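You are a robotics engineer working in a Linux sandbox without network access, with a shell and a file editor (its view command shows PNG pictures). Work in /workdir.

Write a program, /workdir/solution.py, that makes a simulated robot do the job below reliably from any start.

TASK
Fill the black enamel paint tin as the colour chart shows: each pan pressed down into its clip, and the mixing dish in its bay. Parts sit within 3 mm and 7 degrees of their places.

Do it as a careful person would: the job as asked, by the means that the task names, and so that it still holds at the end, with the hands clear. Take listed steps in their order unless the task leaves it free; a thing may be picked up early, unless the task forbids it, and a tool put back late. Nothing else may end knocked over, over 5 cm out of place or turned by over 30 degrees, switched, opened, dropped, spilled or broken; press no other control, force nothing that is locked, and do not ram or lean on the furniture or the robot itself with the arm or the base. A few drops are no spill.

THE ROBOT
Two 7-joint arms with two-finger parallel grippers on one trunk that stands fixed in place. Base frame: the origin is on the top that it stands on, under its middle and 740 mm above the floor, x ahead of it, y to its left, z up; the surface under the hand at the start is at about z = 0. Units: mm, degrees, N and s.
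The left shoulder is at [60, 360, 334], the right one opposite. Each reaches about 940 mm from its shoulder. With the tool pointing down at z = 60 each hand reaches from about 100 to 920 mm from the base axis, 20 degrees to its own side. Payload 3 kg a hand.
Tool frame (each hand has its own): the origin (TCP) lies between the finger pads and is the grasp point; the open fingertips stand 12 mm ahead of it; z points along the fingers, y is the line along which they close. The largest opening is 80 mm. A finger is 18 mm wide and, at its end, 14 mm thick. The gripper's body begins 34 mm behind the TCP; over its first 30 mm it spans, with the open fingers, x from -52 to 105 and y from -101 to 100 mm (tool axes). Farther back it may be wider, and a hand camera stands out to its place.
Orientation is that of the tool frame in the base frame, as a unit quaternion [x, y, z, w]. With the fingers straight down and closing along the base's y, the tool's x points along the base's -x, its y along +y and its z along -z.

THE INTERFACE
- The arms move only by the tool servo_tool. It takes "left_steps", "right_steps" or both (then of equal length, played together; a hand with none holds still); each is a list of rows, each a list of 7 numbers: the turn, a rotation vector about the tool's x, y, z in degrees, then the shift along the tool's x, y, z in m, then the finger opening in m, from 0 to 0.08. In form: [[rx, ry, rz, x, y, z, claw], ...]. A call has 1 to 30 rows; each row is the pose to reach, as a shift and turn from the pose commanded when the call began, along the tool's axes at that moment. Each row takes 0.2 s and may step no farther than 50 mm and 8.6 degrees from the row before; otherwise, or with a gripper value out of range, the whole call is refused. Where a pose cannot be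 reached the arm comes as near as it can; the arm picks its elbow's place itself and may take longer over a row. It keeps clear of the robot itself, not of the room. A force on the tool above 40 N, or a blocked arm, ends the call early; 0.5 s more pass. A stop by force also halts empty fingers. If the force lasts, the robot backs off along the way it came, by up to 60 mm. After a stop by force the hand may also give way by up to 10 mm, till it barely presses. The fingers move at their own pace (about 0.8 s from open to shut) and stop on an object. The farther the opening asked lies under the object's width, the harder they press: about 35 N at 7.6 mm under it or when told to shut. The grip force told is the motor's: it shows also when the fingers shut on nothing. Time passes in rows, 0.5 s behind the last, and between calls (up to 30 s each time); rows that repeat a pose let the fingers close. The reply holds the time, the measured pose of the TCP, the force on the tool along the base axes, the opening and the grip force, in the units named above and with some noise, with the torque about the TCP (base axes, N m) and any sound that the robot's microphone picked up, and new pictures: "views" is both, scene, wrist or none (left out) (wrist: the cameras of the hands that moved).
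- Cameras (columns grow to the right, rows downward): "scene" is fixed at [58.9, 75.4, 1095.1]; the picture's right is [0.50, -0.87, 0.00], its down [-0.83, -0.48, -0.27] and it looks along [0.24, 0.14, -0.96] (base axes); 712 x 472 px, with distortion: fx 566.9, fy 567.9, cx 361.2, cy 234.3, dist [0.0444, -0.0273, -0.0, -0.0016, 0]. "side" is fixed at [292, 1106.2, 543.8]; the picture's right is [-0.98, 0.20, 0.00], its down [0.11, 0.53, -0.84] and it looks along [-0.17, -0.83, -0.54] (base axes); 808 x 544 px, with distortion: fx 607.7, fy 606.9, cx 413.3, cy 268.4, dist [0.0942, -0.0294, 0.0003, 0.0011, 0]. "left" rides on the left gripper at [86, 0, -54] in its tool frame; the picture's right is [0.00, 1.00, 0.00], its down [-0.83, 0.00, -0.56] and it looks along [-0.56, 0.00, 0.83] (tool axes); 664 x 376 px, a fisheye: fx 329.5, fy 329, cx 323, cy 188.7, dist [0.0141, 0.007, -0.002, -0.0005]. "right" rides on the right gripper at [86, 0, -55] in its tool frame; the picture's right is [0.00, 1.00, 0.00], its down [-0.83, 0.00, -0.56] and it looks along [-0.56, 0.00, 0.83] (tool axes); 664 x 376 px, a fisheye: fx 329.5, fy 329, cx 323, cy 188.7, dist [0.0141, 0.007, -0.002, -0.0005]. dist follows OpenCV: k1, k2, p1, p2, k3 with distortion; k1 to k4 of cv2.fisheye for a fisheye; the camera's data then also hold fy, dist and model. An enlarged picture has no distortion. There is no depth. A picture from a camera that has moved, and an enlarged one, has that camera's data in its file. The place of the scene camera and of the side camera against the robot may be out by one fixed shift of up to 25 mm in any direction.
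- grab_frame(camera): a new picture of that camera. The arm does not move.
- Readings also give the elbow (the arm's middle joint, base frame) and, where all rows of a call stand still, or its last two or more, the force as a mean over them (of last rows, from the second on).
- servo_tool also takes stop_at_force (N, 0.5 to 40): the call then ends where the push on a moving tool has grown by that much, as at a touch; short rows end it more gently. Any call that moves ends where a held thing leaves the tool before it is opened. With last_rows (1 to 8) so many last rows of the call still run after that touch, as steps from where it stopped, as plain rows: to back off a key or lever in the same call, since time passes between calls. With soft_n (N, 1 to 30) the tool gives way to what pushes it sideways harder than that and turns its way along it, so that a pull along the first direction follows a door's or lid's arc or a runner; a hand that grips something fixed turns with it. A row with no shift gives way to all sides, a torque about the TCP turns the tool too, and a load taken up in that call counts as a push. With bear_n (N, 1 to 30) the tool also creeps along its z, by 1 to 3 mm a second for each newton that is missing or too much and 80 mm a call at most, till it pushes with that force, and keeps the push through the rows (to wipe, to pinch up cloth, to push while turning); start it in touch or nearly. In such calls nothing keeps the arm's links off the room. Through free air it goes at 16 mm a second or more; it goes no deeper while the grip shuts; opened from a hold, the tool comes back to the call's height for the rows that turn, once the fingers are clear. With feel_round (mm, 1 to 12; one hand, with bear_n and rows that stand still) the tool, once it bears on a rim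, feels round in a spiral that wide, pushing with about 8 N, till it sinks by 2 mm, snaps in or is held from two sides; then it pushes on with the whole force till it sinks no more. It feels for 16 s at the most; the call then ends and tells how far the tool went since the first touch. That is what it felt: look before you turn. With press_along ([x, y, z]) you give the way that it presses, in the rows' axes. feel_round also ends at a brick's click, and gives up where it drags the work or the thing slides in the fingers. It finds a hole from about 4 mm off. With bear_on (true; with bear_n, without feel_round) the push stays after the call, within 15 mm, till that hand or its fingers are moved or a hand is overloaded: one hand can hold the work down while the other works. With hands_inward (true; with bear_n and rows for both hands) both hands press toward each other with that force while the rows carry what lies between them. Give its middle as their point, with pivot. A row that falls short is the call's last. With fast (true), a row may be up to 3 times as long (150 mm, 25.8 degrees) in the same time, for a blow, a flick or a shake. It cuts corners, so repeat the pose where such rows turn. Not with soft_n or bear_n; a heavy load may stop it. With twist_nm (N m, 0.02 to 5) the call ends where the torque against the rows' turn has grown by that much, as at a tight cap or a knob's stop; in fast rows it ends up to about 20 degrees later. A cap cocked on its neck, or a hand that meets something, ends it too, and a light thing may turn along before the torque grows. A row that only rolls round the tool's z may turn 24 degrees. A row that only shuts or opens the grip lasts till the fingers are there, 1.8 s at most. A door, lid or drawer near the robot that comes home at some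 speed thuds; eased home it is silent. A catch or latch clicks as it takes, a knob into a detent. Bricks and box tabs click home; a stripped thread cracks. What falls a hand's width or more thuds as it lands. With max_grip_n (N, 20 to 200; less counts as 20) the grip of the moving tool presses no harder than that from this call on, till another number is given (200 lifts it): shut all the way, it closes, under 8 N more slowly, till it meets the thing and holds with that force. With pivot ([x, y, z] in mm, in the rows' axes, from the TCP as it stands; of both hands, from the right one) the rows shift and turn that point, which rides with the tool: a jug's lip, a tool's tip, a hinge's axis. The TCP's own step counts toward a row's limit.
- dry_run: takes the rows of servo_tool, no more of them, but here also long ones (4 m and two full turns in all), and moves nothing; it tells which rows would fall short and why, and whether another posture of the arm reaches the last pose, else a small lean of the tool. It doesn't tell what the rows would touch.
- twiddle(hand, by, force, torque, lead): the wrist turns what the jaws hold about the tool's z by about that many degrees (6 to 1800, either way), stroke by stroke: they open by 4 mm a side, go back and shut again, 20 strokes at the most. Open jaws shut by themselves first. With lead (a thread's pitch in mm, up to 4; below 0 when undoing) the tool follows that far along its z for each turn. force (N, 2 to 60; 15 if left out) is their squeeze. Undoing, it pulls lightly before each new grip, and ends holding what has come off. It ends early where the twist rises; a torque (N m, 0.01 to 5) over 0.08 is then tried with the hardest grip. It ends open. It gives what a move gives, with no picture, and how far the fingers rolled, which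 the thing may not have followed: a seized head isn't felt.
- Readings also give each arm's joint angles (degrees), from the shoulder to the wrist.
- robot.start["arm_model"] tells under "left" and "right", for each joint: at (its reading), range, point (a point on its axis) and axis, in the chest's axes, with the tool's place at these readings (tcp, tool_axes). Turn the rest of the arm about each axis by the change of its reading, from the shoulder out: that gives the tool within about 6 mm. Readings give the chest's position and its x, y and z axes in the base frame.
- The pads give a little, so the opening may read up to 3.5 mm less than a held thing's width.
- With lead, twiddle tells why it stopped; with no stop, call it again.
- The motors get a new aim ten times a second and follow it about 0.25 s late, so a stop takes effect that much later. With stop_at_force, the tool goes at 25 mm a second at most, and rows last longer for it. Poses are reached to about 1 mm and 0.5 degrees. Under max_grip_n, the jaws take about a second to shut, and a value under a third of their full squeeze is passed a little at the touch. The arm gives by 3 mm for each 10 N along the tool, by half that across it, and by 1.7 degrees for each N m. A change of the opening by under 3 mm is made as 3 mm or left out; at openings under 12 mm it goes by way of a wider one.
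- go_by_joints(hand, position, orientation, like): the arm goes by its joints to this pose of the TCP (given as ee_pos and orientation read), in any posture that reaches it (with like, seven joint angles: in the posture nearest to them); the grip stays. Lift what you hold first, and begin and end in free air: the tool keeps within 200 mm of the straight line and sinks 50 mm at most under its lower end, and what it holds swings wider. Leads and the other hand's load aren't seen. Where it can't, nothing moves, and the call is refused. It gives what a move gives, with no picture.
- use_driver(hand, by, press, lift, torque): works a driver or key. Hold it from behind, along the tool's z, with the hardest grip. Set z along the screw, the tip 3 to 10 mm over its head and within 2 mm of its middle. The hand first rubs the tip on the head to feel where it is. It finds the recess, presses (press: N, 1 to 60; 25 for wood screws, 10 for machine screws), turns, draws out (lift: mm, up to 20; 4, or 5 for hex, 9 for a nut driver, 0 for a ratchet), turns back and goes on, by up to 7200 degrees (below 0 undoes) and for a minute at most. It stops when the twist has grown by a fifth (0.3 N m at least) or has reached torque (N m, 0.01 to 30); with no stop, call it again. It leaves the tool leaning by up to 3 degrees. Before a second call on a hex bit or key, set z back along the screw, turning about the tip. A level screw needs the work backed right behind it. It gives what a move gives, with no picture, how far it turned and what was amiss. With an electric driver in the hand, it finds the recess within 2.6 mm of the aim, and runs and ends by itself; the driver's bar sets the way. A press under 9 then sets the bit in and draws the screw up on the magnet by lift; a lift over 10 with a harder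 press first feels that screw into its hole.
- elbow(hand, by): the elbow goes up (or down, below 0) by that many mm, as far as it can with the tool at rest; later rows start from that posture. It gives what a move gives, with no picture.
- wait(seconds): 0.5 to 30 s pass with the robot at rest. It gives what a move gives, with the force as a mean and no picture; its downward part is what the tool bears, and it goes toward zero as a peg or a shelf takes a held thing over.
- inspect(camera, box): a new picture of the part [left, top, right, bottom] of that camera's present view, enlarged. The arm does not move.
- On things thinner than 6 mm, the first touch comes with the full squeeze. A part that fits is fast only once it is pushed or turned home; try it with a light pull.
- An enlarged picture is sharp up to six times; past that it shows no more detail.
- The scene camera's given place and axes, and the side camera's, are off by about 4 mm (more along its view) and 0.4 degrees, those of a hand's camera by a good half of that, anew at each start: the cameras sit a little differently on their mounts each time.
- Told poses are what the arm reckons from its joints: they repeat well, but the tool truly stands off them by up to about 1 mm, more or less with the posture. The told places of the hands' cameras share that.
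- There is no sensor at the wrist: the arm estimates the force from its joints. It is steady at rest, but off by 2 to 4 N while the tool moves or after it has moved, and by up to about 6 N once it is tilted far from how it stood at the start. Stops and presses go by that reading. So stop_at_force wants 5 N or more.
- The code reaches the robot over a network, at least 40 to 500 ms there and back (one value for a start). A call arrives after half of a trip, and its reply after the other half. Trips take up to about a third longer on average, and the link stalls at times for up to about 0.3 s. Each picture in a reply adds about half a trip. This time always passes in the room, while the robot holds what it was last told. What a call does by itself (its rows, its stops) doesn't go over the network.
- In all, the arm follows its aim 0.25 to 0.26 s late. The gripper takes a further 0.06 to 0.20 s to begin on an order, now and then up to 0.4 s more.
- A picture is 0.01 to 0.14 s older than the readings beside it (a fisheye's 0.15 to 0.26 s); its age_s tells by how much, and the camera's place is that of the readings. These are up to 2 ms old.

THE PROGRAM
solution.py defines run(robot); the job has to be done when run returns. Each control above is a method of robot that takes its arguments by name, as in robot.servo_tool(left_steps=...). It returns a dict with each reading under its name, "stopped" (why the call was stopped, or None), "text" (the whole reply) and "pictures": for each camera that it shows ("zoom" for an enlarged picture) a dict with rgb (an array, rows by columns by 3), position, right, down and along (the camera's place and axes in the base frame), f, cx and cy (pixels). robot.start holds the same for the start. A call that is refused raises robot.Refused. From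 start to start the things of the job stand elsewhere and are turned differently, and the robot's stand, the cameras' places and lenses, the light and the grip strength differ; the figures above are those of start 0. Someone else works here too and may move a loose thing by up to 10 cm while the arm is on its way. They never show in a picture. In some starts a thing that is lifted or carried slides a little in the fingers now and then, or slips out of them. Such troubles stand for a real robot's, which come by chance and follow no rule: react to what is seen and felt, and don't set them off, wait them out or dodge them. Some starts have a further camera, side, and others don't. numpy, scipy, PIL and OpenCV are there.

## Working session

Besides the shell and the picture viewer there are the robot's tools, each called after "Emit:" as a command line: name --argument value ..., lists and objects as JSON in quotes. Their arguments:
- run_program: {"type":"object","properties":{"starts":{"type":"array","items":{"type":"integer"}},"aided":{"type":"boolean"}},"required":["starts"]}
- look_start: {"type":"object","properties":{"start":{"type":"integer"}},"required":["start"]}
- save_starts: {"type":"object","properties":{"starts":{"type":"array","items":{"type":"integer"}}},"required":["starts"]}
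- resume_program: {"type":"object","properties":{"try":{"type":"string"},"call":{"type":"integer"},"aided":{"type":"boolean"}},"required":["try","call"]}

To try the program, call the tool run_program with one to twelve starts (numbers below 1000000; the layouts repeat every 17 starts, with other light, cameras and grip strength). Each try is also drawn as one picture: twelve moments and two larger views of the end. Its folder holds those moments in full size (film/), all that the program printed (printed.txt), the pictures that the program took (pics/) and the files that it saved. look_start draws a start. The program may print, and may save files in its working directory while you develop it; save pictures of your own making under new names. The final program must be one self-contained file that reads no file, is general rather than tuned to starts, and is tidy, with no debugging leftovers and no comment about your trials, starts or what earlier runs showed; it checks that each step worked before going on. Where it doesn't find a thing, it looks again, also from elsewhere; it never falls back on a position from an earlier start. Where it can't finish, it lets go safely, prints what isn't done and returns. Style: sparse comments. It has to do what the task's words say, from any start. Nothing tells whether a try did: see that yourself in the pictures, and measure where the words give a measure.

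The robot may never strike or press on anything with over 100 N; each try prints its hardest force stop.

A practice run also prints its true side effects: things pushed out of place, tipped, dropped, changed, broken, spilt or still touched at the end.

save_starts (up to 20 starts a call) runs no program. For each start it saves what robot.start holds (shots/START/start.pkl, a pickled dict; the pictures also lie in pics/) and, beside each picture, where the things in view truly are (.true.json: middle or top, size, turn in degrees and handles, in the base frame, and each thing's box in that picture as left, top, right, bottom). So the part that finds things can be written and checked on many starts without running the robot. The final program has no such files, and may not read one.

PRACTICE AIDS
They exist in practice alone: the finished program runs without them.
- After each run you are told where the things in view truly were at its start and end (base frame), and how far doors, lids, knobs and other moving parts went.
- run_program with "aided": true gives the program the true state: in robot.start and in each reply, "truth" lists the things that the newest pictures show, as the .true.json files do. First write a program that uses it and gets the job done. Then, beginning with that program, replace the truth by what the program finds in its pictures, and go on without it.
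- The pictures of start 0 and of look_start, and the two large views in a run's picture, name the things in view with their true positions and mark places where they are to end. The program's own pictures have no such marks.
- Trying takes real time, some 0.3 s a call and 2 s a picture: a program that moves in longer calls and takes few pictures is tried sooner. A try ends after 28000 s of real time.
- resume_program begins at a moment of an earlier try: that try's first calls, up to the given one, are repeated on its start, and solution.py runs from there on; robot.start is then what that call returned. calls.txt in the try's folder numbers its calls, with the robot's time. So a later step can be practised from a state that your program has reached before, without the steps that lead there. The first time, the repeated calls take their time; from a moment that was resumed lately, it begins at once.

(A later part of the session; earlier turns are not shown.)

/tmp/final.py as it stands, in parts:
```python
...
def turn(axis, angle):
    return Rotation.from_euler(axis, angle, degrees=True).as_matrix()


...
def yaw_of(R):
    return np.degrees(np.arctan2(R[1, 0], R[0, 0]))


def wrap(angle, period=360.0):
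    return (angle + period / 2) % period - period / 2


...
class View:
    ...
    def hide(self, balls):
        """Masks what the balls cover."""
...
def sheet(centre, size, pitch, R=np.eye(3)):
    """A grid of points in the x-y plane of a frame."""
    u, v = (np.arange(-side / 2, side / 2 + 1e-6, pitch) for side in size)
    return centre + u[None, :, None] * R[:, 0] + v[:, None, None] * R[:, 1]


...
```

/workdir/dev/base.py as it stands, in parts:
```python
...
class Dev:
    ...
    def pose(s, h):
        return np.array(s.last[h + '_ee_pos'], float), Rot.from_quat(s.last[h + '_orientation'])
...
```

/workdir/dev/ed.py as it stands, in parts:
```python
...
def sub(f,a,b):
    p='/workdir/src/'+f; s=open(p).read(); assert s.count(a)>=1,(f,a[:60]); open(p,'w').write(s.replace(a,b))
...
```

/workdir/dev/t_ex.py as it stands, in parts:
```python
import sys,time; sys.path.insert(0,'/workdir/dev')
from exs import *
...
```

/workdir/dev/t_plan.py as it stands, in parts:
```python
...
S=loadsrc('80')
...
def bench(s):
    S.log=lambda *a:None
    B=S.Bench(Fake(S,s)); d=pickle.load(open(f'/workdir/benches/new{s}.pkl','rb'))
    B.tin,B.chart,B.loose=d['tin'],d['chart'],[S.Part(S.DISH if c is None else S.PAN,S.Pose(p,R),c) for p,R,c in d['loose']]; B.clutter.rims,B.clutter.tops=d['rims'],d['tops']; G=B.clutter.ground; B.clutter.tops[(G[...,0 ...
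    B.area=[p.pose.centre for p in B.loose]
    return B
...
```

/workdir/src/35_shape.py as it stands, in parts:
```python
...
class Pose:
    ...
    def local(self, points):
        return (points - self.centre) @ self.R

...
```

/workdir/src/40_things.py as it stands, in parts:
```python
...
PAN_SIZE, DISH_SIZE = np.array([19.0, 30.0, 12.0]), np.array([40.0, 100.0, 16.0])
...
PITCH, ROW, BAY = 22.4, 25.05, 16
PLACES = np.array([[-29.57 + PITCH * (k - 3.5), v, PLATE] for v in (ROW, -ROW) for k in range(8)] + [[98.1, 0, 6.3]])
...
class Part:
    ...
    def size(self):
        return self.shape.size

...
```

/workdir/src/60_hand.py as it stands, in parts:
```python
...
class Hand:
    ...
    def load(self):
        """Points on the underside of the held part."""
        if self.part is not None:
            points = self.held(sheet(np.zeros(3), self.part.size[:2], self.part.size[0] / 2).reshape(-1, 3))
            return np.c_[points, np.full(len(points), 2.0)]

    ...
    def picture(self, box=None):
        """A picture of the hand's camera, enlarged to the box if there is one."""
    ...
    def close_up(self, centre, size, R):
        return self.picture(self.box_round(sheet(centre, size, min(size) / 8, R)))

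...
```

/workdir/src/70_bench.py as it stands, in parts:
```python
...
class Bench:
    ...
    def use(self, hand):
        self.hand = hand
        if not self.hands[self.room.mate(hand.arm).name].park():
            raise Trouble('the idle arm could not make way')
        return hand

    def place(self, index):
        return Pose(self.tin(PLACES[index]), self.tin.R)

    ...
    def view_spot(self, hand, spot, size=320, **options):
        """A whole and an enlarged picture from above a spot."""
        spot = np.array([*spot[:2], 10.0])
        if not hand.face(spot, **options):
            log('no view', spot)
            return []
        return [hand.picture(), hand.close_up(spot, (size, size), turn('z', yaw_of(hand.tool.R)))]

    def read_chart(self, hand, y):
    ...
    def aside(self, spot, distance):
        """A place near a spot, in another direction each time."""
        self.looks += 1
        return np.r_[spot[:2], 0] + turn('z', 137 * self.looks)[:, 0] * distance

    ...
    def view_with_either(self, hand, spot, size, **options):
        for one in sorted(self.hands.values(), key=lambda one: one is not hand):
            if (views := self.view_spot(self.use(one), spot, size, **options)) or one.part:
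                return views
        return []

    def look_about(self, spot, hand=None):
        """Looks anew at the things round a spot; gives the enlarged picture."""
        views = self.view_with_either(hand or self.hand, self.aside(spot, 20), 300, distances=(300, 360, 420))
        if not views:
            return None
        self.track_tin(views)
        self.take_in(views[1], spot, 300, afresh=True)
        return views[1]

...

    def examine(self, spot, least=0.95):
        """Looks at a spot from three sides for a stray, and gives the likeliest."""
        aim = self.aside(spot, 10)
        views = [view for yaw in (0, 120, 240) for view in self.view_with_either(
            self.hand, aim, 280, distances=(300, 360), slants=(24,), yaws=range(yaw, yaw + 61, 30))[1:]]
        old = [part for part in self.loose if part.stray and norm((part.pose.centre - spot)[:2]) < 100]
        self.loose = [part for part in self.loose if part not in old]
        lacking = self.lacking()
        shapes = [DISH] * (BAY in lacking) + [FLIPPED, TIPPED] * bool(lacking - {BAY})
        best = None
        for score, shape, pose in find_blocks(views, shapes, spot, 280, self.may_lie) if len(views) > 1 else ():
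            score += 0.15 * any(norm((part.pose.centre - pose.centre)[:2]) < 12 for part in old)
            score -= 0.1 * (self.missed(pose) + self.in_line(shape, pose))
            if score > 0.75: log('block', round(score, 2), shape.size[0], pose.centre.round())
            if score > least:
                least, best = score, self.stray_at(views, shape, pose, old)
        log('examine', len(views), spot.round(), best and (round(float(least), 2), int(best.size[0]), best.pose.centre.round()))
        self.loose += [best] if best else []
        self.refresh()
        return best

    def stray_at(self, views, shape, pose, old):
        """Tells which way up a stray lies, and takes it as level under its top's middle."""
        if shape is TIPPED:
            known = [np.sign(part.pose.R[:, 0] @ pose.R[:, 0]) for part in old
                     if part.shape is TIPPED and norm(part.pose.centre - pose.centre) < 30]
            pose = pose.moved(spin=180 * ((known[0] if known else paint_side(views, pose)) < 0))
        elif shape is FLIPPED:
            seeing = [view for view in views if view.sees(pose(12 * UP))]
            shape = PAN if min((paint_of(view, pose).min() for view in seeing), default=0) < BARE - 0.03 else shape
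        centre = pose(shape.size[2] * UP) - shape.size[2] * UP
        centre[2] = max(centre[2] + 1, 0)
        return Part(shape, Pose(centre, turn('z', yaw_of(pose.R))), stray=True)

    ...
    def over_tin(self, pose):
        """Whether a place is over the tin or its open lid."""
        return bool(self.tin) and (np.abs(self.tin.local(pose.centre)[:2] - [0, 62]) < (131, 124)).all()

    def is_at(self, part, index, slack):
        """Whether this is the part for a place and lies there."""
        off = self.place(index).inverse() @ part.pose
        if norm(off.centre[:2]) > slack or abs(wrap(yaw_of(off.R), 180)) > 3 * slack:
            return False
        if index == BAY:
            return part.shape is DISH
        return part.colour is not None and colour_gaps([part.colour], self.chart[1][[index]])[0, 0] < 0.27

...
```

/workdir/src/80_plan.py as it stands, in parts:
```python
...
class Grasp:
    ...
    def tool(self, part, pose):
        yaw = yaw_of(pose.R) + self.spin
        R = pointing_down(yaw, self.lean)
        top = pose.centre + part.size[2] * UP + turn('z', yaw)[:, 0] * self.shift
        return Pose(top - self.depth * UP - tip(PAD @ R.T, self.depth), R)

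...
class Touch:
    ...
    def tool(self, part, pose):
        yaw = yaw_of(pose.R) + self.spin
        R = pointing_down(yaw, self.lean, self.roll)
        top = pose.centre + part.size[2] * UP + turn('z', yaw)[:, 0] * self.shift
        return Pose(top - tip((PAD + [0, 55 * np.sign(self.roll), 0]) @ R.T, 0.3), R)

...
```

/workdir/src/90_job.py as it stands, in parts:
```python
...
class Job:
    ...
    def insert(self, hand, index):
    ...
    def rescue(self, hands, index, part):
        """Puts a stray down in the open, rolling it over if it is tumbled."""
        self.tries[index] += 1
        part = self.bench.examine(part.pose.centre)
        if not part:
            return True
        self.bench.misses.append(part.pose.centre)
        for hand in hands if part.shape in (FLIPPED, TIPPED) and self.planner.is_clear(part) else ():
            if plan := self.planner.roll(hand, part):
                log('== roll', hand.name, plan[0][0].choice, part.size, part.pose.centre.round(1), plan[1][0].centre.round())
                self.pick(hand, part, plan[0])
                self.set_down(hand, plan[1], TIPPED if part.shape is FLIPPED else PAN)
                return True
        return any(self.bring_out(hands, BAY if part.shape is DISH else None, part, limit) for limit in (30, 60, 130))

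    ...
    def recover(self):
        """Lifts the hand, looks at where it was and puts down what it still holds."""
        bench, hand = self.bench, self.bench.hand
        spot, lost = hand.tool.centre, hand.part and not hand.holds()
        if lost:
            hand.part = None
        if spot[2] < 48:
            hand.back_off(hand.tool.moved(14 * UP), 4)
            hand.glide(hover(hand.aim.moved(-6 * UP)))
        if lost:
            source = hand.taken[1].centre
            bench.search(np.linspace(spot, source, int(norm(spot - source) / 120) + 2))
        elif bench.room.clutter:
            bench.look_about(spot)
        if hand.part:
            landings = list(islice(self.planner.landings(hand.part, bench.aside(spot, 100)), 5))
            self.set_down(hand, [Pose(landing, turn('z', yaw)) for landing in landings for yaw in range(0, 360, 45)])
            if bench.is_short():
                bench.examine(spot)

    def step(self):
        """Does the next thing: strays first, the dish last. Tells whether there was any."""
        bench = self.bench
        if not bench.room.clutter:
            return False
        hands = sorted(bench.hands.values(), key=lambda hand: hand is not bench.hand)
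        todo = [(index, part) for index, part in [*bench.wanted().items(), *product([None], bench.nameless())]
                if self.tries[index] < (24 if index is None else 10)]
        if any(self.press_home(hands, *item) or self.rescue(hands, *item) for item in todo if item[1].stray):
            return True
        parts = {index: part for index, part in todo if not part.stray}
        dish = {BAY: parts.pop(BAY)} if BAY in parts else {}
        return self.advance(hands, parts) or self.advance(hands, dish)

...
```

```bash
cd /workdir && cat src/30_camera.py src/35_shape.py src/40_things.py; cat dev/hooks.py dev/main_res.py dev/ev.sh
```

```text
# ---------------------------------------------------------------- pictures

class View:
    """A picture with its camera."""

    def __init__(self, picture, shift=0.0):
        self.rgb = np.asarray(picture['rgb'])
        self.origin = np.array(picture['position'], float) + shift
        self.axes = np.array([picture['right'], picture['down'], picture['along']], float).T
        self.focal = np.array([picture['f'], picture.get('fy', picture['f'])])
        self.middle = np.array([picture['cx'], picture['cy']])
        self.fisheye = picture['dist'] if picture.get('model') == 'fisheye' else None
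        self.size = np.array(self.rgb.shape[1::-1])
        self.hidden = np.zeros(self.rgb.shape[:2], np.uint8)
        self.level = max(np.percentile(self.rgb[::4, ::4], 85), 60.0)

    def pixels(self, points):
        local = (np.asarray(points) - self.origin) @ self.axes
        if self.fisheye is None:
            return local[..., :2] / np.maximum(local[..., 2:], 1e-3) * self.focal + self.middle
        off = norm(local[..., :2]) + 1e-9
        angle = np.minimum(np.arctan2(off, local[..., 2]), 1.4)
        angle = angle * np.polyval([*self.fisheye[::-1], 1], angle ** 2)
        return local[..., :2] * (angle / off)[..., None] * self.focal + self.middle

    def hide(self, balls):
        """Masks what the balls cover."""
        ring = np.linspace(0, 2 * np.pi, 14)[:, None]
        for ball in balls:
            sight = ball[:3] - self.origin
            if sight @ self.axes[:, 2] > ball[3]:
                across = np.linalg.svd(sight[None])[2][1:] * ball[3]
                outline = self.pixels(ball[:3] + np.cos(ring) * across[0] + np.sin(ring) * across[1])
                cv2.fillPoly(self.hidden, [np.clip(outline, -9999, 9999).astype(np.int32)], 1)

    def sees(self, points):
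        at = np.round(self.pixels(points)).clip(-1, self.size).astype(int)
        inside = ((at >= 2) & (at < self.size - 2)).all(-1)
        at = at * inside[..., None]
        return inside & (self.hidden[at[..., 1], at[..., 0]] == 0)

    def sample(self, points, image=None):
        at = self.pixels(points).astype(np.float32)
        image = self.rgb if image is None else image
        return cv2.remap(image, at[..., 0], at[..., 1], cv2.INTER_LINEAR, borderMode=cv2.BORDER_REPLICATE)

    def slide(self, points, height):
        """Where the lines of sight to points meet a level."""
        sight = points - self.origin
        return self.origin + sight * (height - self.origin[2]) / sight[..., 2:]


def sheet(centre, size, pitch, R=np.eye(3)):
    """A grid of points in the x-y plane of a frame."""
    u, v = (np.arange(-side / 2, side / 2 + 1e-6, pitch) for side in size)
    return centre + u[None, :, None] * R[:, 0] + v[:, None, None] * R[:, 1]


# ---------------------------------------------------------------- finding shapes by their edges

@dataclass(eq=False)
class Pose:
    centre: np.ndarray
    R: np.ndarray

    def __call__(self, points):
        return self.centre + np.asarray(points, float) @ self.R.T

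    def local(self, points):
        return (points - self.centre) @ self.R

    def __matmul__(self, other):
        return Pose(self(other.centre), self.R @ other.R)

    def inverse(self):
        return Pose(self.local(np.zeros(3)), self.R.T)

    def moved(self, shift=0.0, spin=0.0):
        return Pose(self.centre + shift, self.R @ turn('z', spin))

    def solid(self, size, centre=(0, 0, 0), **options):
        """A box that stands on a point of this frame."""
        return Solid(self(np.add(centre, size[2] / 2 * UP)), size, self.R, **options)


def outline(centre, size, sign=0, facing=0, sides='xy', trim=0.0):
    """Edges of a level rectangle. Sign 1 is brighter inside; facing 1 shows only from outside, -1 from inside."""
    edges = []
    for axis, side in product(map('xy'.index, sides), (-1, 1)):
        across, along = side * np.eye(3)[axis], np.eye(3)[1 - axis]
        edges.append((centre + across * size[axis] / 2, along * (size[1 - axis] - 2 * trim), across, sign, facing))
    return edges


class Shape:
    def __init__(self, edges, piece=15.0, size=None):
        self.size = size
        pieces = [(middle + span * ((k + 0.5) / count - 0.5), span / count, *rest) for middle, span, *rest in edges
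                  for count in [int(np.ceil(norm(span) / piece))] for k in range(count)]
        self.middle, self.span, self.across, self.sign, self.facing = map(np.array, zip(*pieces))

    def search(self, views, centre, size, pitch, yaws, least, tolerance=1.0):
        """Level poses where the pictures' edges run like the shape's, with their scores."""
        ground, tensor = sheet(centre, (size, size), pitch), 0
        for view in views:
            sharp = max(pitch * view.focal[0] / norm(view.origin - centre) / 2.5, 0.3)
            image = view.sample(ground, cv2.GaussianBlur(view.rgb.astype(np.float32), (0, 0), sharp))
            slope = (cv2.Scharr(image, -1, 1, 0) + 1j * cv2.Scharr(image, -1, 0, 1)) / (32 * view.level)
            square = (slope ** 2).mean(2) * view.sees(ground)
            tensor = tensor + square / (np.abs(square) + 0.025 ** 2) / len(views)
        tensor = ndimage.gaussian_filter(tensor, tolerance / pitch)
        side = fft.next_fast_len(len(ground) + int(norm(self.middle[:, :2]).max() / pitch) + 2)
        spectrum = fft.fft2(tensor.astype(np.complex64), (side, side))
        top = self.facing == 0
        points = (self.middle[top] + np.linspace(-0.45, 0.45, 10)[:, None, None] * self.span[top]) @ [1, 1j, 0]
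        weight = np.tile((self.across[top] @ [1, 1j, 0]) ** 2 * norm(self.span[top]), (10, 1))
        best, angle = np.zeros(tensor.shape), np.zeros(tensor.shape)
        for yaw in yaws:
            spin = np.exp(1j * np.radians(yaw))
            at = points * spin / pitch
            kernel = np.zeros((side, side), np.complex64)
            np.add.at(kernel, (np.round(at.imag).astype(int), np.round(at.real).astype(int)), weight * spin ** 2)
            score = fft.ifft2(spectrum * fft.fft2(kernel).conj()).real[:len(best), :len(best)] / np.abs(weight).sum()
            angle[score > best] = yaw
            best = np.maximum(best, score)
        peaks = np.argwhere((best > least) & (best == ndimage.maximum_filter(best, int(12 / pitch) + 1)))
        found = [(best[i, j], Pose(ground[i, j] * [1, 1, 0], turn('z', angle[i, j]))) for i, j in peaks]
        return sorted(found, key=lambda peak: -peak[0])

    def responses(self, view, pose, offsets, covers):
        """How strong each visible piece's edge is at offsets across it."""
        middle, span, across = pose(self.middle), self.span @ pose.R.T, self.across @ pose.R.T
        sight = middle - view.origin
        normal = np.cross(span, sight)
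        gain = (normal * across).sum(1)
        seen = view.sees(middle + span / 2) & view.sees(middle - span / 2) & (np.abs(gain) > 0.2 * norm(normal))
        seen &= self.facing * (sight * across).sum(1) <= -0.1 * norm(sight) * np.abs(self.facing)
        for solid, share in product(covers, (-0.4, 0.4)):
            seen &= ~solid.blocks(view.origin, middle + share * span)
        if not seen.any():
            return None
        grid = (middle[seen, None, None] + np.linspace(-0.47, 0.47, 16)[:, None, None] * span[seen, None, None]
                + offsets[:, None] * across[seen, None, None])
        profile = view.sample(grid.reshape(-1, len(offsets), 3)).reshape(*grid.shape).mean(1)
        step = offsets[1] - offsets[0]
        blur = max(0.8 * np.median(norm(sight[seen])) / view.focal[0], 0.12, 0.6 * step)
        slope = ndimage.gaussian_filter1d(profile, blur / step, 1, order=1) * blur / step / view.level
        sign = self.sign[seen, None]
        strength = np.sqrt((slope ** 2).mean(2)) * (sign * slope.mean(2) <= 0)
        return strength / (strength + 0.04), middle[seen], normal[seen] / gain[seen, None], seen

    def fit(self, views, pose, shifts, turns, covers=(), finest=0.2):
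        """Moves the pose within the given shifts (vectors) and turns (rotation vectors) to where the edges are."""
        twists = np.array([[*shift, 0, 0, 0] for shift in shifts] + [[0, 0, 0, *np.radians(t)] for t in turns], float)
        steps = np.array(list(product(np.linspace(-1, 1, 9 if len(twists) < 5 else 5), repeat=len(twists))))
        while True:
            spread = norm(twists[:, :3]).max()
            offsets = np.linspace(-1, 1, 97) * (2.5 * spread + 1)
            found = [r for view in views if (r := self.responses(view, pose, offsets, covers))]
            if not found:
                return pose, np.zeros(1)
            strength, middle, normal, _ = map(np.concatenate, zip(*found))
            strength = ndimage.maximum_filter1d(strength, 1 + 2 * int(spread / 6 / (offsets[1] - offsets[0])), 1)
            moved = steps @ twists @ np.c_[normal, np.cross(middle - pose.centre, normal)].T
            at = np.clip((moved - offsets[0]) / (offsets[1] - offsets[0]), 0, len(offsets) - 1.001)
            rows, index = np.arange(len(middle)), at.astype(int)
            met = strength[rows, index] * (index + 1 - at) + strength[rows, index + 1] * (at - index)
            best = np.argmax(met.mean(1) - 0.003 * (steps ** 2).sum(1) * min(spread, 1))
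            twist = steps[best] @ twists
            pose = Pose(pose.centre + twist[:3], Rotation.from_rotvec(twist[3:]).as_matrix() @ pose.R)
            if spread <= finest:
                return pose, met[best]
            twists = twists * 0.4

    def settle(self, views, pose, shift, yaw, height=0.0, covers=(), finest=0.2):
        """Fits a level pose; its height may change along the first view's line of sight."""
        sight = views[0].origin - pose.centre
        shifts = [pose.R[:, 0] * shift, pose.R[:, 1] * shift] + [sight * height / sight[2]] * (height > 0)
        return self.fit(views, pose, shifts, [UP * yaw], covers, finest)


def block(size):
    return Shape(outline(size[2] * UP, size - 0.25, trim=1) + outline(0 * UP, size - 0.25, facing=1, trim=1), 10, size)


# ---------------------------------------------------------------- the things of the job

PAN_SIZE, DISH_SIZE = np.array([19.0, 30.0, 12.0]), np.array([40.0, 100.0, 16.0])
PLATE, TRAY = 8.0, 6.0
# Even white paint is darker than this share of the bare pan's brightness.
BARE = 0.95

# The tin's x runs toward the dish, its y toward the hinge. Places 0 to 7 are the hinge row, 16 is the bay.
PITCH, ROW, BAY = 22.4, 25.05, 16
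PLACES = np.array([[-29.57 + PITCH * (k - 3.5), v, PLATE] for v in (ROW, -ROW) for k in range(8)] + [[98.1, 0, 6.3]])
DIVIDERS = np.array([[-29.57 + PITCH * (k - 4), v, 12.1] for v in (ROW, -ROW) for k in range(9)])
GUIDES = [([98.1 + u, v, 11.9], (2.75, 14)) for u in (-22.3, 22.3) for v in (-40, 40)]
RAILS = [([98.1, v, 11.9], (48, 2.75)) for v in (-52.1, 52.1)]
TIN = Shape(outline([0, 0, 20.8], (260, 120.7), 1, trim=9) + outline([-29.57, 0, PLATE], (187.3, 98.9), trim=2)
            + [edge for place in DIVIDERS for edge in outline(place, (1.3, 21), sides='x')]
            + [edge for place in PLACES[:BAY] for edge in outline(place + 6 * UP, (9, 34.2), sides='y')]
            + [edge for place, size in GUIDES for edge in outline(place, size, 1, sides='x')]
            + [edge for place, size in RAILS for edge in outline(place, size, 1, sides='y')], 22)

PAN_OUTLINE = Shape(outline([0, 0, 12], (18.1, 29.1), trim=1.5), 30)
PAN = Shape(outline([0, 0, 12], (18.8, 29.7), 1, trim=1) + outline([0, 0, 12], (17, 27.9), -1, trim=1), 10, PAN_SIZE)
DISH = Shape(outline([0, 0, 16], (39, 97.8), 1, trim=3)
             + [edge for v in (-31.4, 0, 31.4) for edge in outline([0, v, 16], (31.8, 27.8), trim=6)], 20, DISH_SIZE)
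# A pan that lies paint down, and one on its side with the paint toward its x.
FLIPPED, TIPPED = block(PAN_SIZE), block(PAN_SIZE[::-1])

# The chart is a leaning A3 card; its x runs along its foot, its y up its face.
CHART_LEAN = turn('z', -90) @ turn('x', 59.5)
SWATCHES = np.array([[-175.3 + 41 * k, v, 0] for v in (195.5, 97) for k in range(8)])
CHART = Shape([edge for place in SWATCHES for edge in outline(place, (35.5, 69.5), -1, trim=3)]
              + outline([0, 148.5, 0], (420, 297), 1, trim=10), 70)
CHART_ENDS = Shape(outline([0, 148.5, 0], (420, 297), 1, sides='x', trim=10)
                   + outline([0, 136.5, 0], (400, 209), -1, sides='x', trim=14)
                   + outline([0, 136.5, 0], (396, 209), 1, sides='x', trim=14), 50)
CHART_ROW = Shape([edge for a in SWATCHES[:8, 0] for edge in outline([0, -a, 0], (16, 35.5), sides='y')])


def patch(view, pose, centre, size, pitch=1.0):
    """The colours seen on a rectangle of a thing."""
    points = sheet(pose(centre), size, pitch, pose.R)
    return view.sample(points)[view.sees(points)].astype(float)


def find_chart(view):
    """The chart's pose, the colours of its sixteen places relative to its paper, and how well it fits."""
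    def fitted(pose, shifts):
        for shift in shifts:
            pose, met = CHART.settle([view], pose, shift, shift / 6, shift / 2, finest=1)
        return met.sum() / len(CHART.sign), pose

    def ends(pose):
        return CHART_ENDS.settle([view], pose, 3, 0.5, finest=1)[1].sum() / len(CHART_ENDS.sign)

    row = CHART_LEAN @ [0, SWATCHES[0, 1], 0]
    middle = view.origin * [0, 1, 0] + [600, 0, row[2] + 5]
    found = [fitted(Pose(pose(5 * UP - row * [1, 0, 0]), pose.R @ CHART_LEAN), (20, 6))
             for _, pose in CHART_ROW.search([view], middle, 900, 2.5, range(-45, 46, 2), 0.25, 2.5)[:8]]
    score, pose = max(found, key=lambda fit: fit[0], default=(0, None))
    if score < 0.35:
        return None
    # The swatches repeat, so the card's ends must tell which column is which.
    columns = [fitted(Pose(pose([41 * k, 0, 0]), pose.R), (8,)) for k in range(-3, 4)]
    score, pose = max(columns, key=lambda fit: ends(fit[1]))
    if score < 0.42 or ends(pose) < 0.3 or not view.sees(pose(SWATCHES)).all():
        return None
    paper = [np.percentile(patch(view, pose, [a, 153, 0], (41, 20), 2), 80, axis=0) for a in SWATCHES[:, 0]]
    paint = [np.median(patch(view, pose, place, (18, 40), 2), 0) for place in SWATCHES]
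    return pose, np.array(paint) / paper, score


def find_tin(views, covers=()):
    """The tin's pose and how well it fits, from whole pictures."""
    best = (0, None)
    for view in views:
        below = view.origin * [1, 1, 0] + 14 * UP
        for _, pose in TIN.search([view], below, 620, 2.5, range(0, 360, 3), 0.2, 2.0)[:2]:
            for spin in (0, 180):
                fitted, met = TIN.settle([view], Pose(pose.centre, pose.R @ turn('z', spin)), 8, 3, 3, covers, 1)
                best = max(best, (met.sum() / len(TIN.sign), fitted), key=lambda found: found[0])
    return best


@dataclass(eq=False)
class Part:
    """A pan or the dish. A stray lies on the tin, askew or tumbled."""
    shape: Shape
    pose: Pose
    colour: np.ndarray = None
    blur: float = 0.0
    stray: bool = False

    @property
    def size(self):
        return self.shape.size

    def span(self, spin):
        """The width between the fingers; along its length the dish is held by its two cross walls."""
        if spin % 90:
            return norm(self.size[:2])
        return self.size[0] if spin % 180 else 35 if self.shape is DISH else self.size[1]


def blur_at(view, pose):
    sight = view.origin - pose.centre
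    return norm(sight) ** 3 / sight[2] ** 2


def rings_of(view, pose):
    """The colours along a pan's sides, relative to its rim: inside the rim, on it, outside it and well away."""
    sides = PAN_OUTLINE.middle[:, None] + np.linspace(-0.5, 0.5, 16)[:, None] * PAN_OUTLINE.span[:, None]
    rings = [pose(sides + PAN_OUTLINE.across[:, None] * offset) for offset in (-2.5, -1.2, -0.7, -0.3, 0, 0.3, 2.5, 9)]
    inner, *rim, outer, ground = np.array([np.median(view.sample(ring), 1) for ring in rings], float)
    white = np.sort(np.max(rim, 0), 0)[1:].mean(0) + 1
    return np.array([inner, np.max(rim, 0), outer, ground]) / white, white


def paint_of(view, pose):
    """A pan's colour relative to its white rim."""
    return np.median(patch(view, pose, 12 * UP, (13, 24)), 0) / rings_of(view, pose)[1]


def read_pan(view, pose):
    """The pan at its true height, if one lies there."""
    inside = patch(view, pose, 12 * UP, (13, 24))
    if len(inside) < 250 or view.sees(pose(PAN.middle)).mean() < 0.85:
        return None
    (inner, rim, outer, ground), white = rings_of(view, pose)
    paint, ground = paint_of(view, pose), np.median(ground.mean(1))
    even = (inside / white).std(0).mean() < 0.06 and np.abs(inner - paint).mean(1).max() < 0.08
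    coloured = (rim.min(1) - inner.min(1)).min() > 0.2
    pale = (rim.min(1) - outer.min(1)).min() > 0.24 and ground < 0.8 and paint.min() > 0.6
    if not even or not (coloured or pale):
        return None
    pose = Pose(view.slide(pose(12 * UP), 12 + TRAY * (ground < 0.4)) - 12 * UP, pose.R)
    return Part(PAN, pose, paint, blur_at(view, pose)) if paint.min() < BARE else Part(FLIPPED, pose, stray=True)


def find_pans(view, centre, size):
    peaks = PAN_OUTLINE.search([view], centre * [1, 1, 0] + 15 * UP, size, 0.9, range(0, 180, 6), 0.42)[:40]
    poses = [PAN.settle([view], pose.moved(3 * UP), 2.5, 6, finest=0.4)[0] for _, pose in peaks]
    return [pan for pose in poses if (pan := read_pan(view, pose))]


def find_dish(view, centre, size):
    """The dish, if the picture shows all of it."""
    best, found = 0.67, []
    for _, pose in DISH.search([view], centre * [1, 1, 0] + 20 * UP, size, 1.5, range(0, 180, 3), 0.35, 1.5)[:4]:
        pose, met = DISH.settle([view], Pose(pose.centre + 4 * UP, pose.R), 3, 3, 5, finest=0.4)
        body, ground = (np.concatenate([patch(view, pose, [side * u, 0, 16], (1, 90)) for side in (-1, 1)])
                        for u in (18, 29))
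        score = np.sort(met)[:-6].mean() if len(met) == len(DISH.sign) else 0
        if score > best and np.median(body) > 0.7 * view.level:
            on_tray = len(ground) > 0 and np.median(ground) < 0.4 * np.median(body)
            pose.centre = view.slide(pose(16 * UP), 16 + TRAY * on_tray) - 16 * UP
            best, found = score, [Part(DISH, pose, blur=blur_at(view, pose))]
    return found


def find_blocks(views, shapes, centre, size, may_lie):
    """Shapes at any height and tilt in pictures from several sides, as (score, shape, pose)."""
    peaks = [(score, shape, pose.moved(level * UP)) for shape, level in product(shapes, range(0, 22, 4))
             for score, pose in shape.search(views, centre * [1, 1, 0] + (level + shape.size[2]) * UP, size, 1.0,
                                             range(0, 180, 4), 0.38)]
    tried, found = [], []
    for score, shape, pose in sorted(peaks, key=lambda peak: -peak[0]):
        if len(tried) > 15 or not may_lie(shape, pose) or any(
                shape is other and norm((pose.centre - centre)[:2]) < 5 for other, centre in tried):
            continue
        tried.append((shape, pose.centre))
        for shift, tilt, finest in ((3, 18, 1.3), (1.5, 7, 0.3)):
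            pose, met = shape.fit(views, pose, shift * np.eye(3), np.r_[pose.R.T[:2], [UP / 3]] * tilt, finest=finest)
        tops = [patch(view, pose, shape.size[2] * UP, shape.size[:2] - 4).sum(1) + 30 for view in views]
        uneven = [np.abs(np.log(top / np.median(top))).clip(max=0.15).mean() for top in tops if len(top) > 100]
        if len(met) > 20 and uneven and (shape is DISH or np.mean(uneven) < 0.075) and may_lie(shape, pose):
            found.append((score + np.sort(met)[:int(0.6 * len(met))].mean(), shape, pose))
    return found


def paint_side(views, pose):
    """1 if a tipped pan's paint seems to face its x, else -1."""
    walls = {1: [0.4], -1: [0.4]}
    for view, side in product(views, walls):
        wall = Pose(pose([6 * side, 0, 9.5]), pose.R @ turn('y', 90 * side))
        if wall.local(view.origin)[2] > 0.15 * norm(view.origin - wall.centre):
            face, top = patch(view, wall, 0 * UP, (9, 22)), patch(view, pose, 19 * UP, (8, 24))
            if len(face) and len(top):
                walls[side] += [(np.median(face, 0) / np.median(top, 0)).min()] * 3
    return min(walls, key=lambda side: np.mean(walls[side]))


def colour_gaps(paints, swatches):
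    """How unlike each paint is to each swatch of the chart; brightness counts less than hue."""
    gap = np.array(paints)[:, None] - (0.075 + 0.75 * swatches)
    return norm(gap - 0.55 * gap.mean(2, keepdims=True))


def skin(view, pose, size):
    """The slopes of brightness over a block's top and its wall toward +x, as a unit vector."""
    run = np.arange(0.5 - size[2], size[0] - 0.3, 0.2)
    path = np.c_[size[0] / 2 - run.clip(0), 0 * run, size[2] + run.clip(max=0)]
    points = pose(path[:, None] + np.arange(-size[1] / 2, size[1] / 2, 0.2)[:, None] * [0, 1, 0])
    light = cv2.GaussianBlur(np.log(view.sample(points).sum(2) + 30.0), (0, 0), 1.5)
    slopes = np.tanh(np.array(np.gradient(light)) / 0.02).ravel()
    return slopes / (norm(slopes) + 1e-9)


def pads(opening):
    """The borders of the black finger pads in the tool's frame."""
    edges = [((9, 9.12, 2.5), (0, 0, 11), (0, 1, 0)), ((0, 7.32, -5.3), (14, 0, 0), (0, 1, 0)),
             ((6.5, 4.5, 12.57), (0, 6, 0), (0, 0, 1)), ((-9, 4.5, -4.12), (0, 6, 0), (0, 0, -1))]
    return Shape([(np.add(middle, [0, opening / 2, 0]) * side, np.array(span), across * side, -1, 0)
                  for middle, span, across in edges for side in np.array([[1, 1, 1], [1, -1, 1]])], 6)


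import pickle, time, traceback
np.set_printoptions(suppress=True, linewidth=200)
_count = [0]
def log(*a):
    with open('log.txt', 'a') as f: print(*a, file=f)
def keep(hand, view, picture):
    _count[0] += 1
    pic = dict(picture); ok, pic['rgb'] = cv2.imencode('.png', np.ascontiguousarray(pic['rgb'][..., ::-1]))
    held = hand.held and (hand.held.centre, hand.held.R)
    pickle.dump(dict(pic=pic, hand=hand.name, place=hand.tool.centre, axes=hand.tool.R, width=hand.width, joints=dict(hand.room.joints),
                     origin=view.origin, vaxes=view.axes, hidden=np.packbits(view.hidden), held=held), open(f'k{_count[0]:03d}.pkl', 'wb'))
    log('picture', _count[0], hand.name, 'zoom' if view.fisheye is None else 'whole')


def run(robot):
    job = Job(robot); B = job.bench; B.survey(0)
    rng = np.random.default_rng(int(abs(B.tin.centre[0]) * 1000) + 7)
    easy = [i for i, p in B.wanted().items() if i != BAY and any((k := job.planner.direct(h, p, i, EASY)) and k[0].cost < 20 for h in B.hands.values())]
    chosen = [int(i) for i in rng.permutation(easy)[:5]] + [BAY]
    log('CHOSEN', chosen); print('chosen', [NAMES[i] for i in chosen])
    for i in range(17):
        if i not in chosen: job.tries[i] = 10
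    dropped = set(); plain = job.insert
    def insert(hand, index):
        if index not in dropped:
            dropped.add(index)
            at = B.tin([rng.uniform(-125, 125), rng.choice([-55, -25, 0, 25, 55, 120]), 0])
            if len(dropped) % 3 == 0 and index != BAY: at = next(job.planner.landings(hand.part, hand.tool.centre))
            job.carry(hand, [Pose(at + (rng.uniform(50, 95) if index != BAY else 14) * UP, turn('z', y + rng.uniform(0, 90))) for y in (0, 90, 180, 270)])
            hand.grip(45); hand.grip(20)
            log('DROP', index, at.round(), hand.tool.centre.round())
            raise Trouble('the part was lost')
        plain(hand, index)
    job.insert = insert
    job.rethink = lambda attempt: B.lacking() and B.search(B.tin([[-60, 30, 0], [60, 30, 0], [0, 120, 0]]), max(0.95 - 0.08 * attempt, 0.8))
    try:
        print('doubt', job.work(), 'missing', [NAMES[i] for i in chosen if i not in B.filled])
    finally:
        job.let_go()
#!/bin/bash
# ev.sh RUN_startS [from line] : compact event list
tail -n +1 /workdir/runs/$1/log.txt | grep -n -E "TROUBLE|no route|no view|== |examine|^block|DROP|SHORT|CRASH" | grep -v ":dry" | awk -F: -v a=${2:-0} -v b=${3:-99999} '$1>=a && $1<=b' | sed 's/np.float64//g; s/array//g; s/np.int64//g; s/Grasp(spin=\([-0-9]*\), lean=(*\([-0-9]*\)[^[]*) /s\1l\2 /; s/Touch([^[]*) //; s/[()]//g; s/\.,/,/g; s/\. / /g; s/\.\]/]/g; s/  */ /g; s/TROUBLE/T/; s/examine/ex/' | cut -c1-80 | tr '\n' '|'; echo
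```

```bash
cd /workdir && cp -r src /tmp/src_026 && python3 - <<'EOF'
import sys
sys.path.insert(0,'/workdir/dev')
from ed import *
sub('70_bench.py', '''    def examine(self, spot, least=0.95):
        """Looks at a spot from three sides for a stray, and gives the likeliest."""
        aim = self.aside(spot, 10)
        views = [view for yaw in (0, 120, 240) for view in self.view_with_either(
            self.hand, aim, 280, distances=(300, 360), slants=(24,), yaws=range(yaw, yaw + 61, 30))[1:]]
        old =''', '''    def views_round(self, spot):
        """Enlarged pictures of a spot from up to three sides, as far apart as the arms allow."""
        views = []
        for apart, slants in 3 * [(100, (24,))] + 2 * [(50, (18, 26, 34))]:
            used = np.array([yaw_of((spot - view.origin)[:, None]) for view in views])
            yaws = [yaw for yaw in range(0, 360, 30) if (np.abs(wrap(yaw - used)) > apart).all()]
            if yaws and len(views) < 3:
                views += self.view_with_either(self.hand, spot, 280, slants=slants, yaws=yaws)[1:]
        return views

    def examine(self, spot, least=0.95):
        """Looks at a spot from several sides for a stray, and gives the likeliest."""
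        views = self.views_round(self.aside(spot, 10))
        old =''')
sub('70_bench.py', '''            if (views := self.view_spot(self.use(one), spot, size, **options)) or one.part:
                return views''', '''            views = self.view_spot(self.use(one), spot, size, distances=(300, 360, 420), **options)
            if views or one.part:
                return views''')
sub('70_bench.py', '''self.aside(spot, 20), 300, distances=(300, 360, 420))''', '''self.aside(spot, 20), 300)''')
sub('70_bench.py', '''        centre[2] = max(centre[2] + 1, 0)''', '''        centre[2] = max(centre[2] + 1, PLACES[BAY, 2] * self.over_tin(pose))''')
sub('70_bench.py', '''        return [hand.picture(), hand.close_up(spot, (size, size), turn('z', yaw_of(hand.tool.R)))]
''', '''        views = [hand.picture(), hand.close_up(spot, (size, size), turn('z', yaw_of(hand.tool.R)))]
        for view in views if hand.part else ():
            view.hide([np.r_[hand.tool(point[:3]), hand.part.size[2]] for point in hand.load()])
        return views
''')
sub('70_bench.py', '''    def is_at(self, part, index, slack):''', '''    def is_covered(self, index):
        """Whether a stray lies over a place."""
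        floor = sheet(self.place(index).centre, (DISH_SIZE if index == BAY else PAN_SIZE)[:2] - 2, 2, self.tin.R)
        return any((np.abs(part.pose.local(floor)[..., :2]) < part.size[:2] / 2).all(-1).any()
                   for part in self.loose if part.stray)

    def is_at(self, part, index, slack):''')
sub('90_job.py', '''for index, part in todo if not part.stray}''', '''for index, part in todo if not part.stray and not bench.is_covered(index)}''')
sub('90_job.py', '''                bench.examine(spot)
''', '''                bench.examine(spot, 0.8)
''')
sub('90_job.py', '''        part = self.bench.examine(part.pose.centre)
''', '''        part = self.bench.examine(part.pose.centre, 0.9)
''')
EOF
awk 'length>120 && !/log\(/' src/*.py; dev/build.sh dev/main_res.py; cat dev/t_ex.py | head -50
```

```text
built
import sys,time; sys.path.insert(0,'/workdir/dev')
from exs import *
from multiprocessing import Pool
cv2.setNumThreads(1)
S=loadsrc('70'); S.log=lambda *a:None
class B(S.Bench):
    def __init__(s,e):
        s.tin=e['tin']; s.filled=set(e['filled']); s.loose=[]; s.chart=None; s.misses=[]
        class R: solids={}
        s.room=R(); s.refresh()
    def is_inside(s,*a): return True
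def job(e):
    vs=vs_of(S,e); b=B(e)
    if len(vs)<2: return []
    spot=np.mean([v.slide(v.origin+v.axes[:,2],10) for v in vs],0)
    f=S.find_blocks(vs,[S.FLIPPED,S.TIPPED],spot,280,b.may_lie)
    return sorted([(sc-0.1*b.in_line(sh,p),sh.size[0],p.centre) for sc,sh,p in f],key=lambda c:-c[0])
if __name__=='__main__':
    E=[e for r in RUNS for e in exs(S,r) if any(c[0]>0.82 and c[1]<30 and abs(e['tin'].local(c[2])[0])<135 and -65<e['tin'].local(c[2])[1]<190 for c in e['c'])]
    print(len(E))
    with Pool(2) as P: R=P.map(job,E,1)
    items=[]
    for e,r in zip(E,R):
        for sc,w,c in r:
            u=e['tin'].local(c)
            if sc>0.75 and abs(u[0])<135 and -65<u[1]<190 and not any(i[0]['run']==e['run'] and np.abs(i[3]-c).max()<4 and i[2]==w for i in items): items.append((e,sc,w,c,u))
    items.sort(key=lambda i:-i[1]); ims=[]
    for n,(e,sc,w,c,u) in enumerate(items):
        vs=vs_of(S,e); top=c+[0,0,12 if w==19 else 19]
        v=min(vs,key=lambda v:(-v.sees(S.sheet(top,(40,40),5)).mean(),np.linalg.norm(v.origin-top)))
        im=cv2.resize(v.sample(S.sheet(top,(59.5,59.5),0.5,e['tin'].R))[::-1,:,::-1].copy(),(100,100))
        cv2.circle(im,(50,50),2,(0,0,255),-1); cv2.putText(im,f"{sc:.2f} {'T' if w==12 else 'F'}{c[2]:.0f}",(2,12),0,.42,(0,0,255),1); ims.append(im)
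    while len(ims)%15: ims.append(ims[0]*0)
    cv2.imwrite('/workdir/v/t.png',np.vstack([np.hstack(ims[i:i+15]) for i in range(0,len(ims),15)]))
```

```bash
cd /workdir && python3 - <<'EOF'
import sys, importlib.util, numpy as np
spec=importlib.util.spec_from_file_location('s','/workdir/solution.py'); S=importlib.util.module_from_spec(spec); spec.loader.exec_module(S)
used=np.array([]); print([y for y in range(0,360,30) if (np.abs(S.wrap(y-used))>100).all()])
print(S.yaw_of(np.array([1.,1,-3])[:,None]))
EOF
cat dev/t_plan.py | head -30
```

```text
[0, 30, 60, 90, 120, 150, 180, 210, 240, 270, 300, 330]
45.0
import sys,time; sys.path.insert(0,'dev')
from kv import *
from fake import Fake
from multiprocessing import Pool
cv2.setNumThreads(1)
np.set_printoptions(suppress=True,linewidth=200)
S=loadsrc('80')
ORDER='lemon orange scarlet rose violet cobalt sky teal lime forest ochre sienna maroon grey black white dish'.split()
def bench(s):
    S.log=lambda *a:None
    B=S.Bench(Fake(S,s)); d=pickle.load(open(f'/workdir/benches/new{s}.pkl','rb'))
    B.tin,B.chart,B.loose=d['tin'],d['chart'],[S.Part(S.DISH if c is None else S.PAN,S.Pose(p,R),c) for p,R,c in d['loose']]; B.clutter.rims,B.clutter.tops=d['rims'],d['tops']; G=B.clutter.ground; B.clutter.tops[(G[...,0]<25)&(abs(G[...,1])<470)]=0; B.clutter.update(); B.room.clutter=B.clutter; B.refresh()
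    B.area=[p.pose.centre for p in B.loose]
    return B
def job(s):
    B=bench(s); P=S.Planner(B); t=time.time(); out=[]
    for k,p in B.wanted().items():
        def best(f):
            r=[(x[0].cost,h.name,x[0].choice) for h in B.hands.values() if (x:=f(h))]
            return min(r,key=lambda a:a[0]) if r else None
        def fm(b): return f'{b[1][0]}{b[0]:.0f}/{b[2].spin},{b[2].lean},{b[2].shift}'
        b=best(lambda h:P.direct(h,p,k,S.EASY))
        if b and b[0]<25: continue
        b=best(lambda h:P.direct(h,p,k,S.LEANING,(0,-3,3)))
        if b and b[0]<38: continue
        c=best(lambda h:P.any_picks(h,p))
        txt=f'{ORDER[k]}{p.pose.centre[:2].round()}:{b and fm(b)}'
        if c:
            st=P.staged(B.hands[c[1]],p,k,c[2],25) or P.staged(B.hands[c[1]],p,k,c[2],45); txt+=f' STAGE {fm(c)}'+('' if st else ' NOWHERE')
        if not c or c[0]>25:
```

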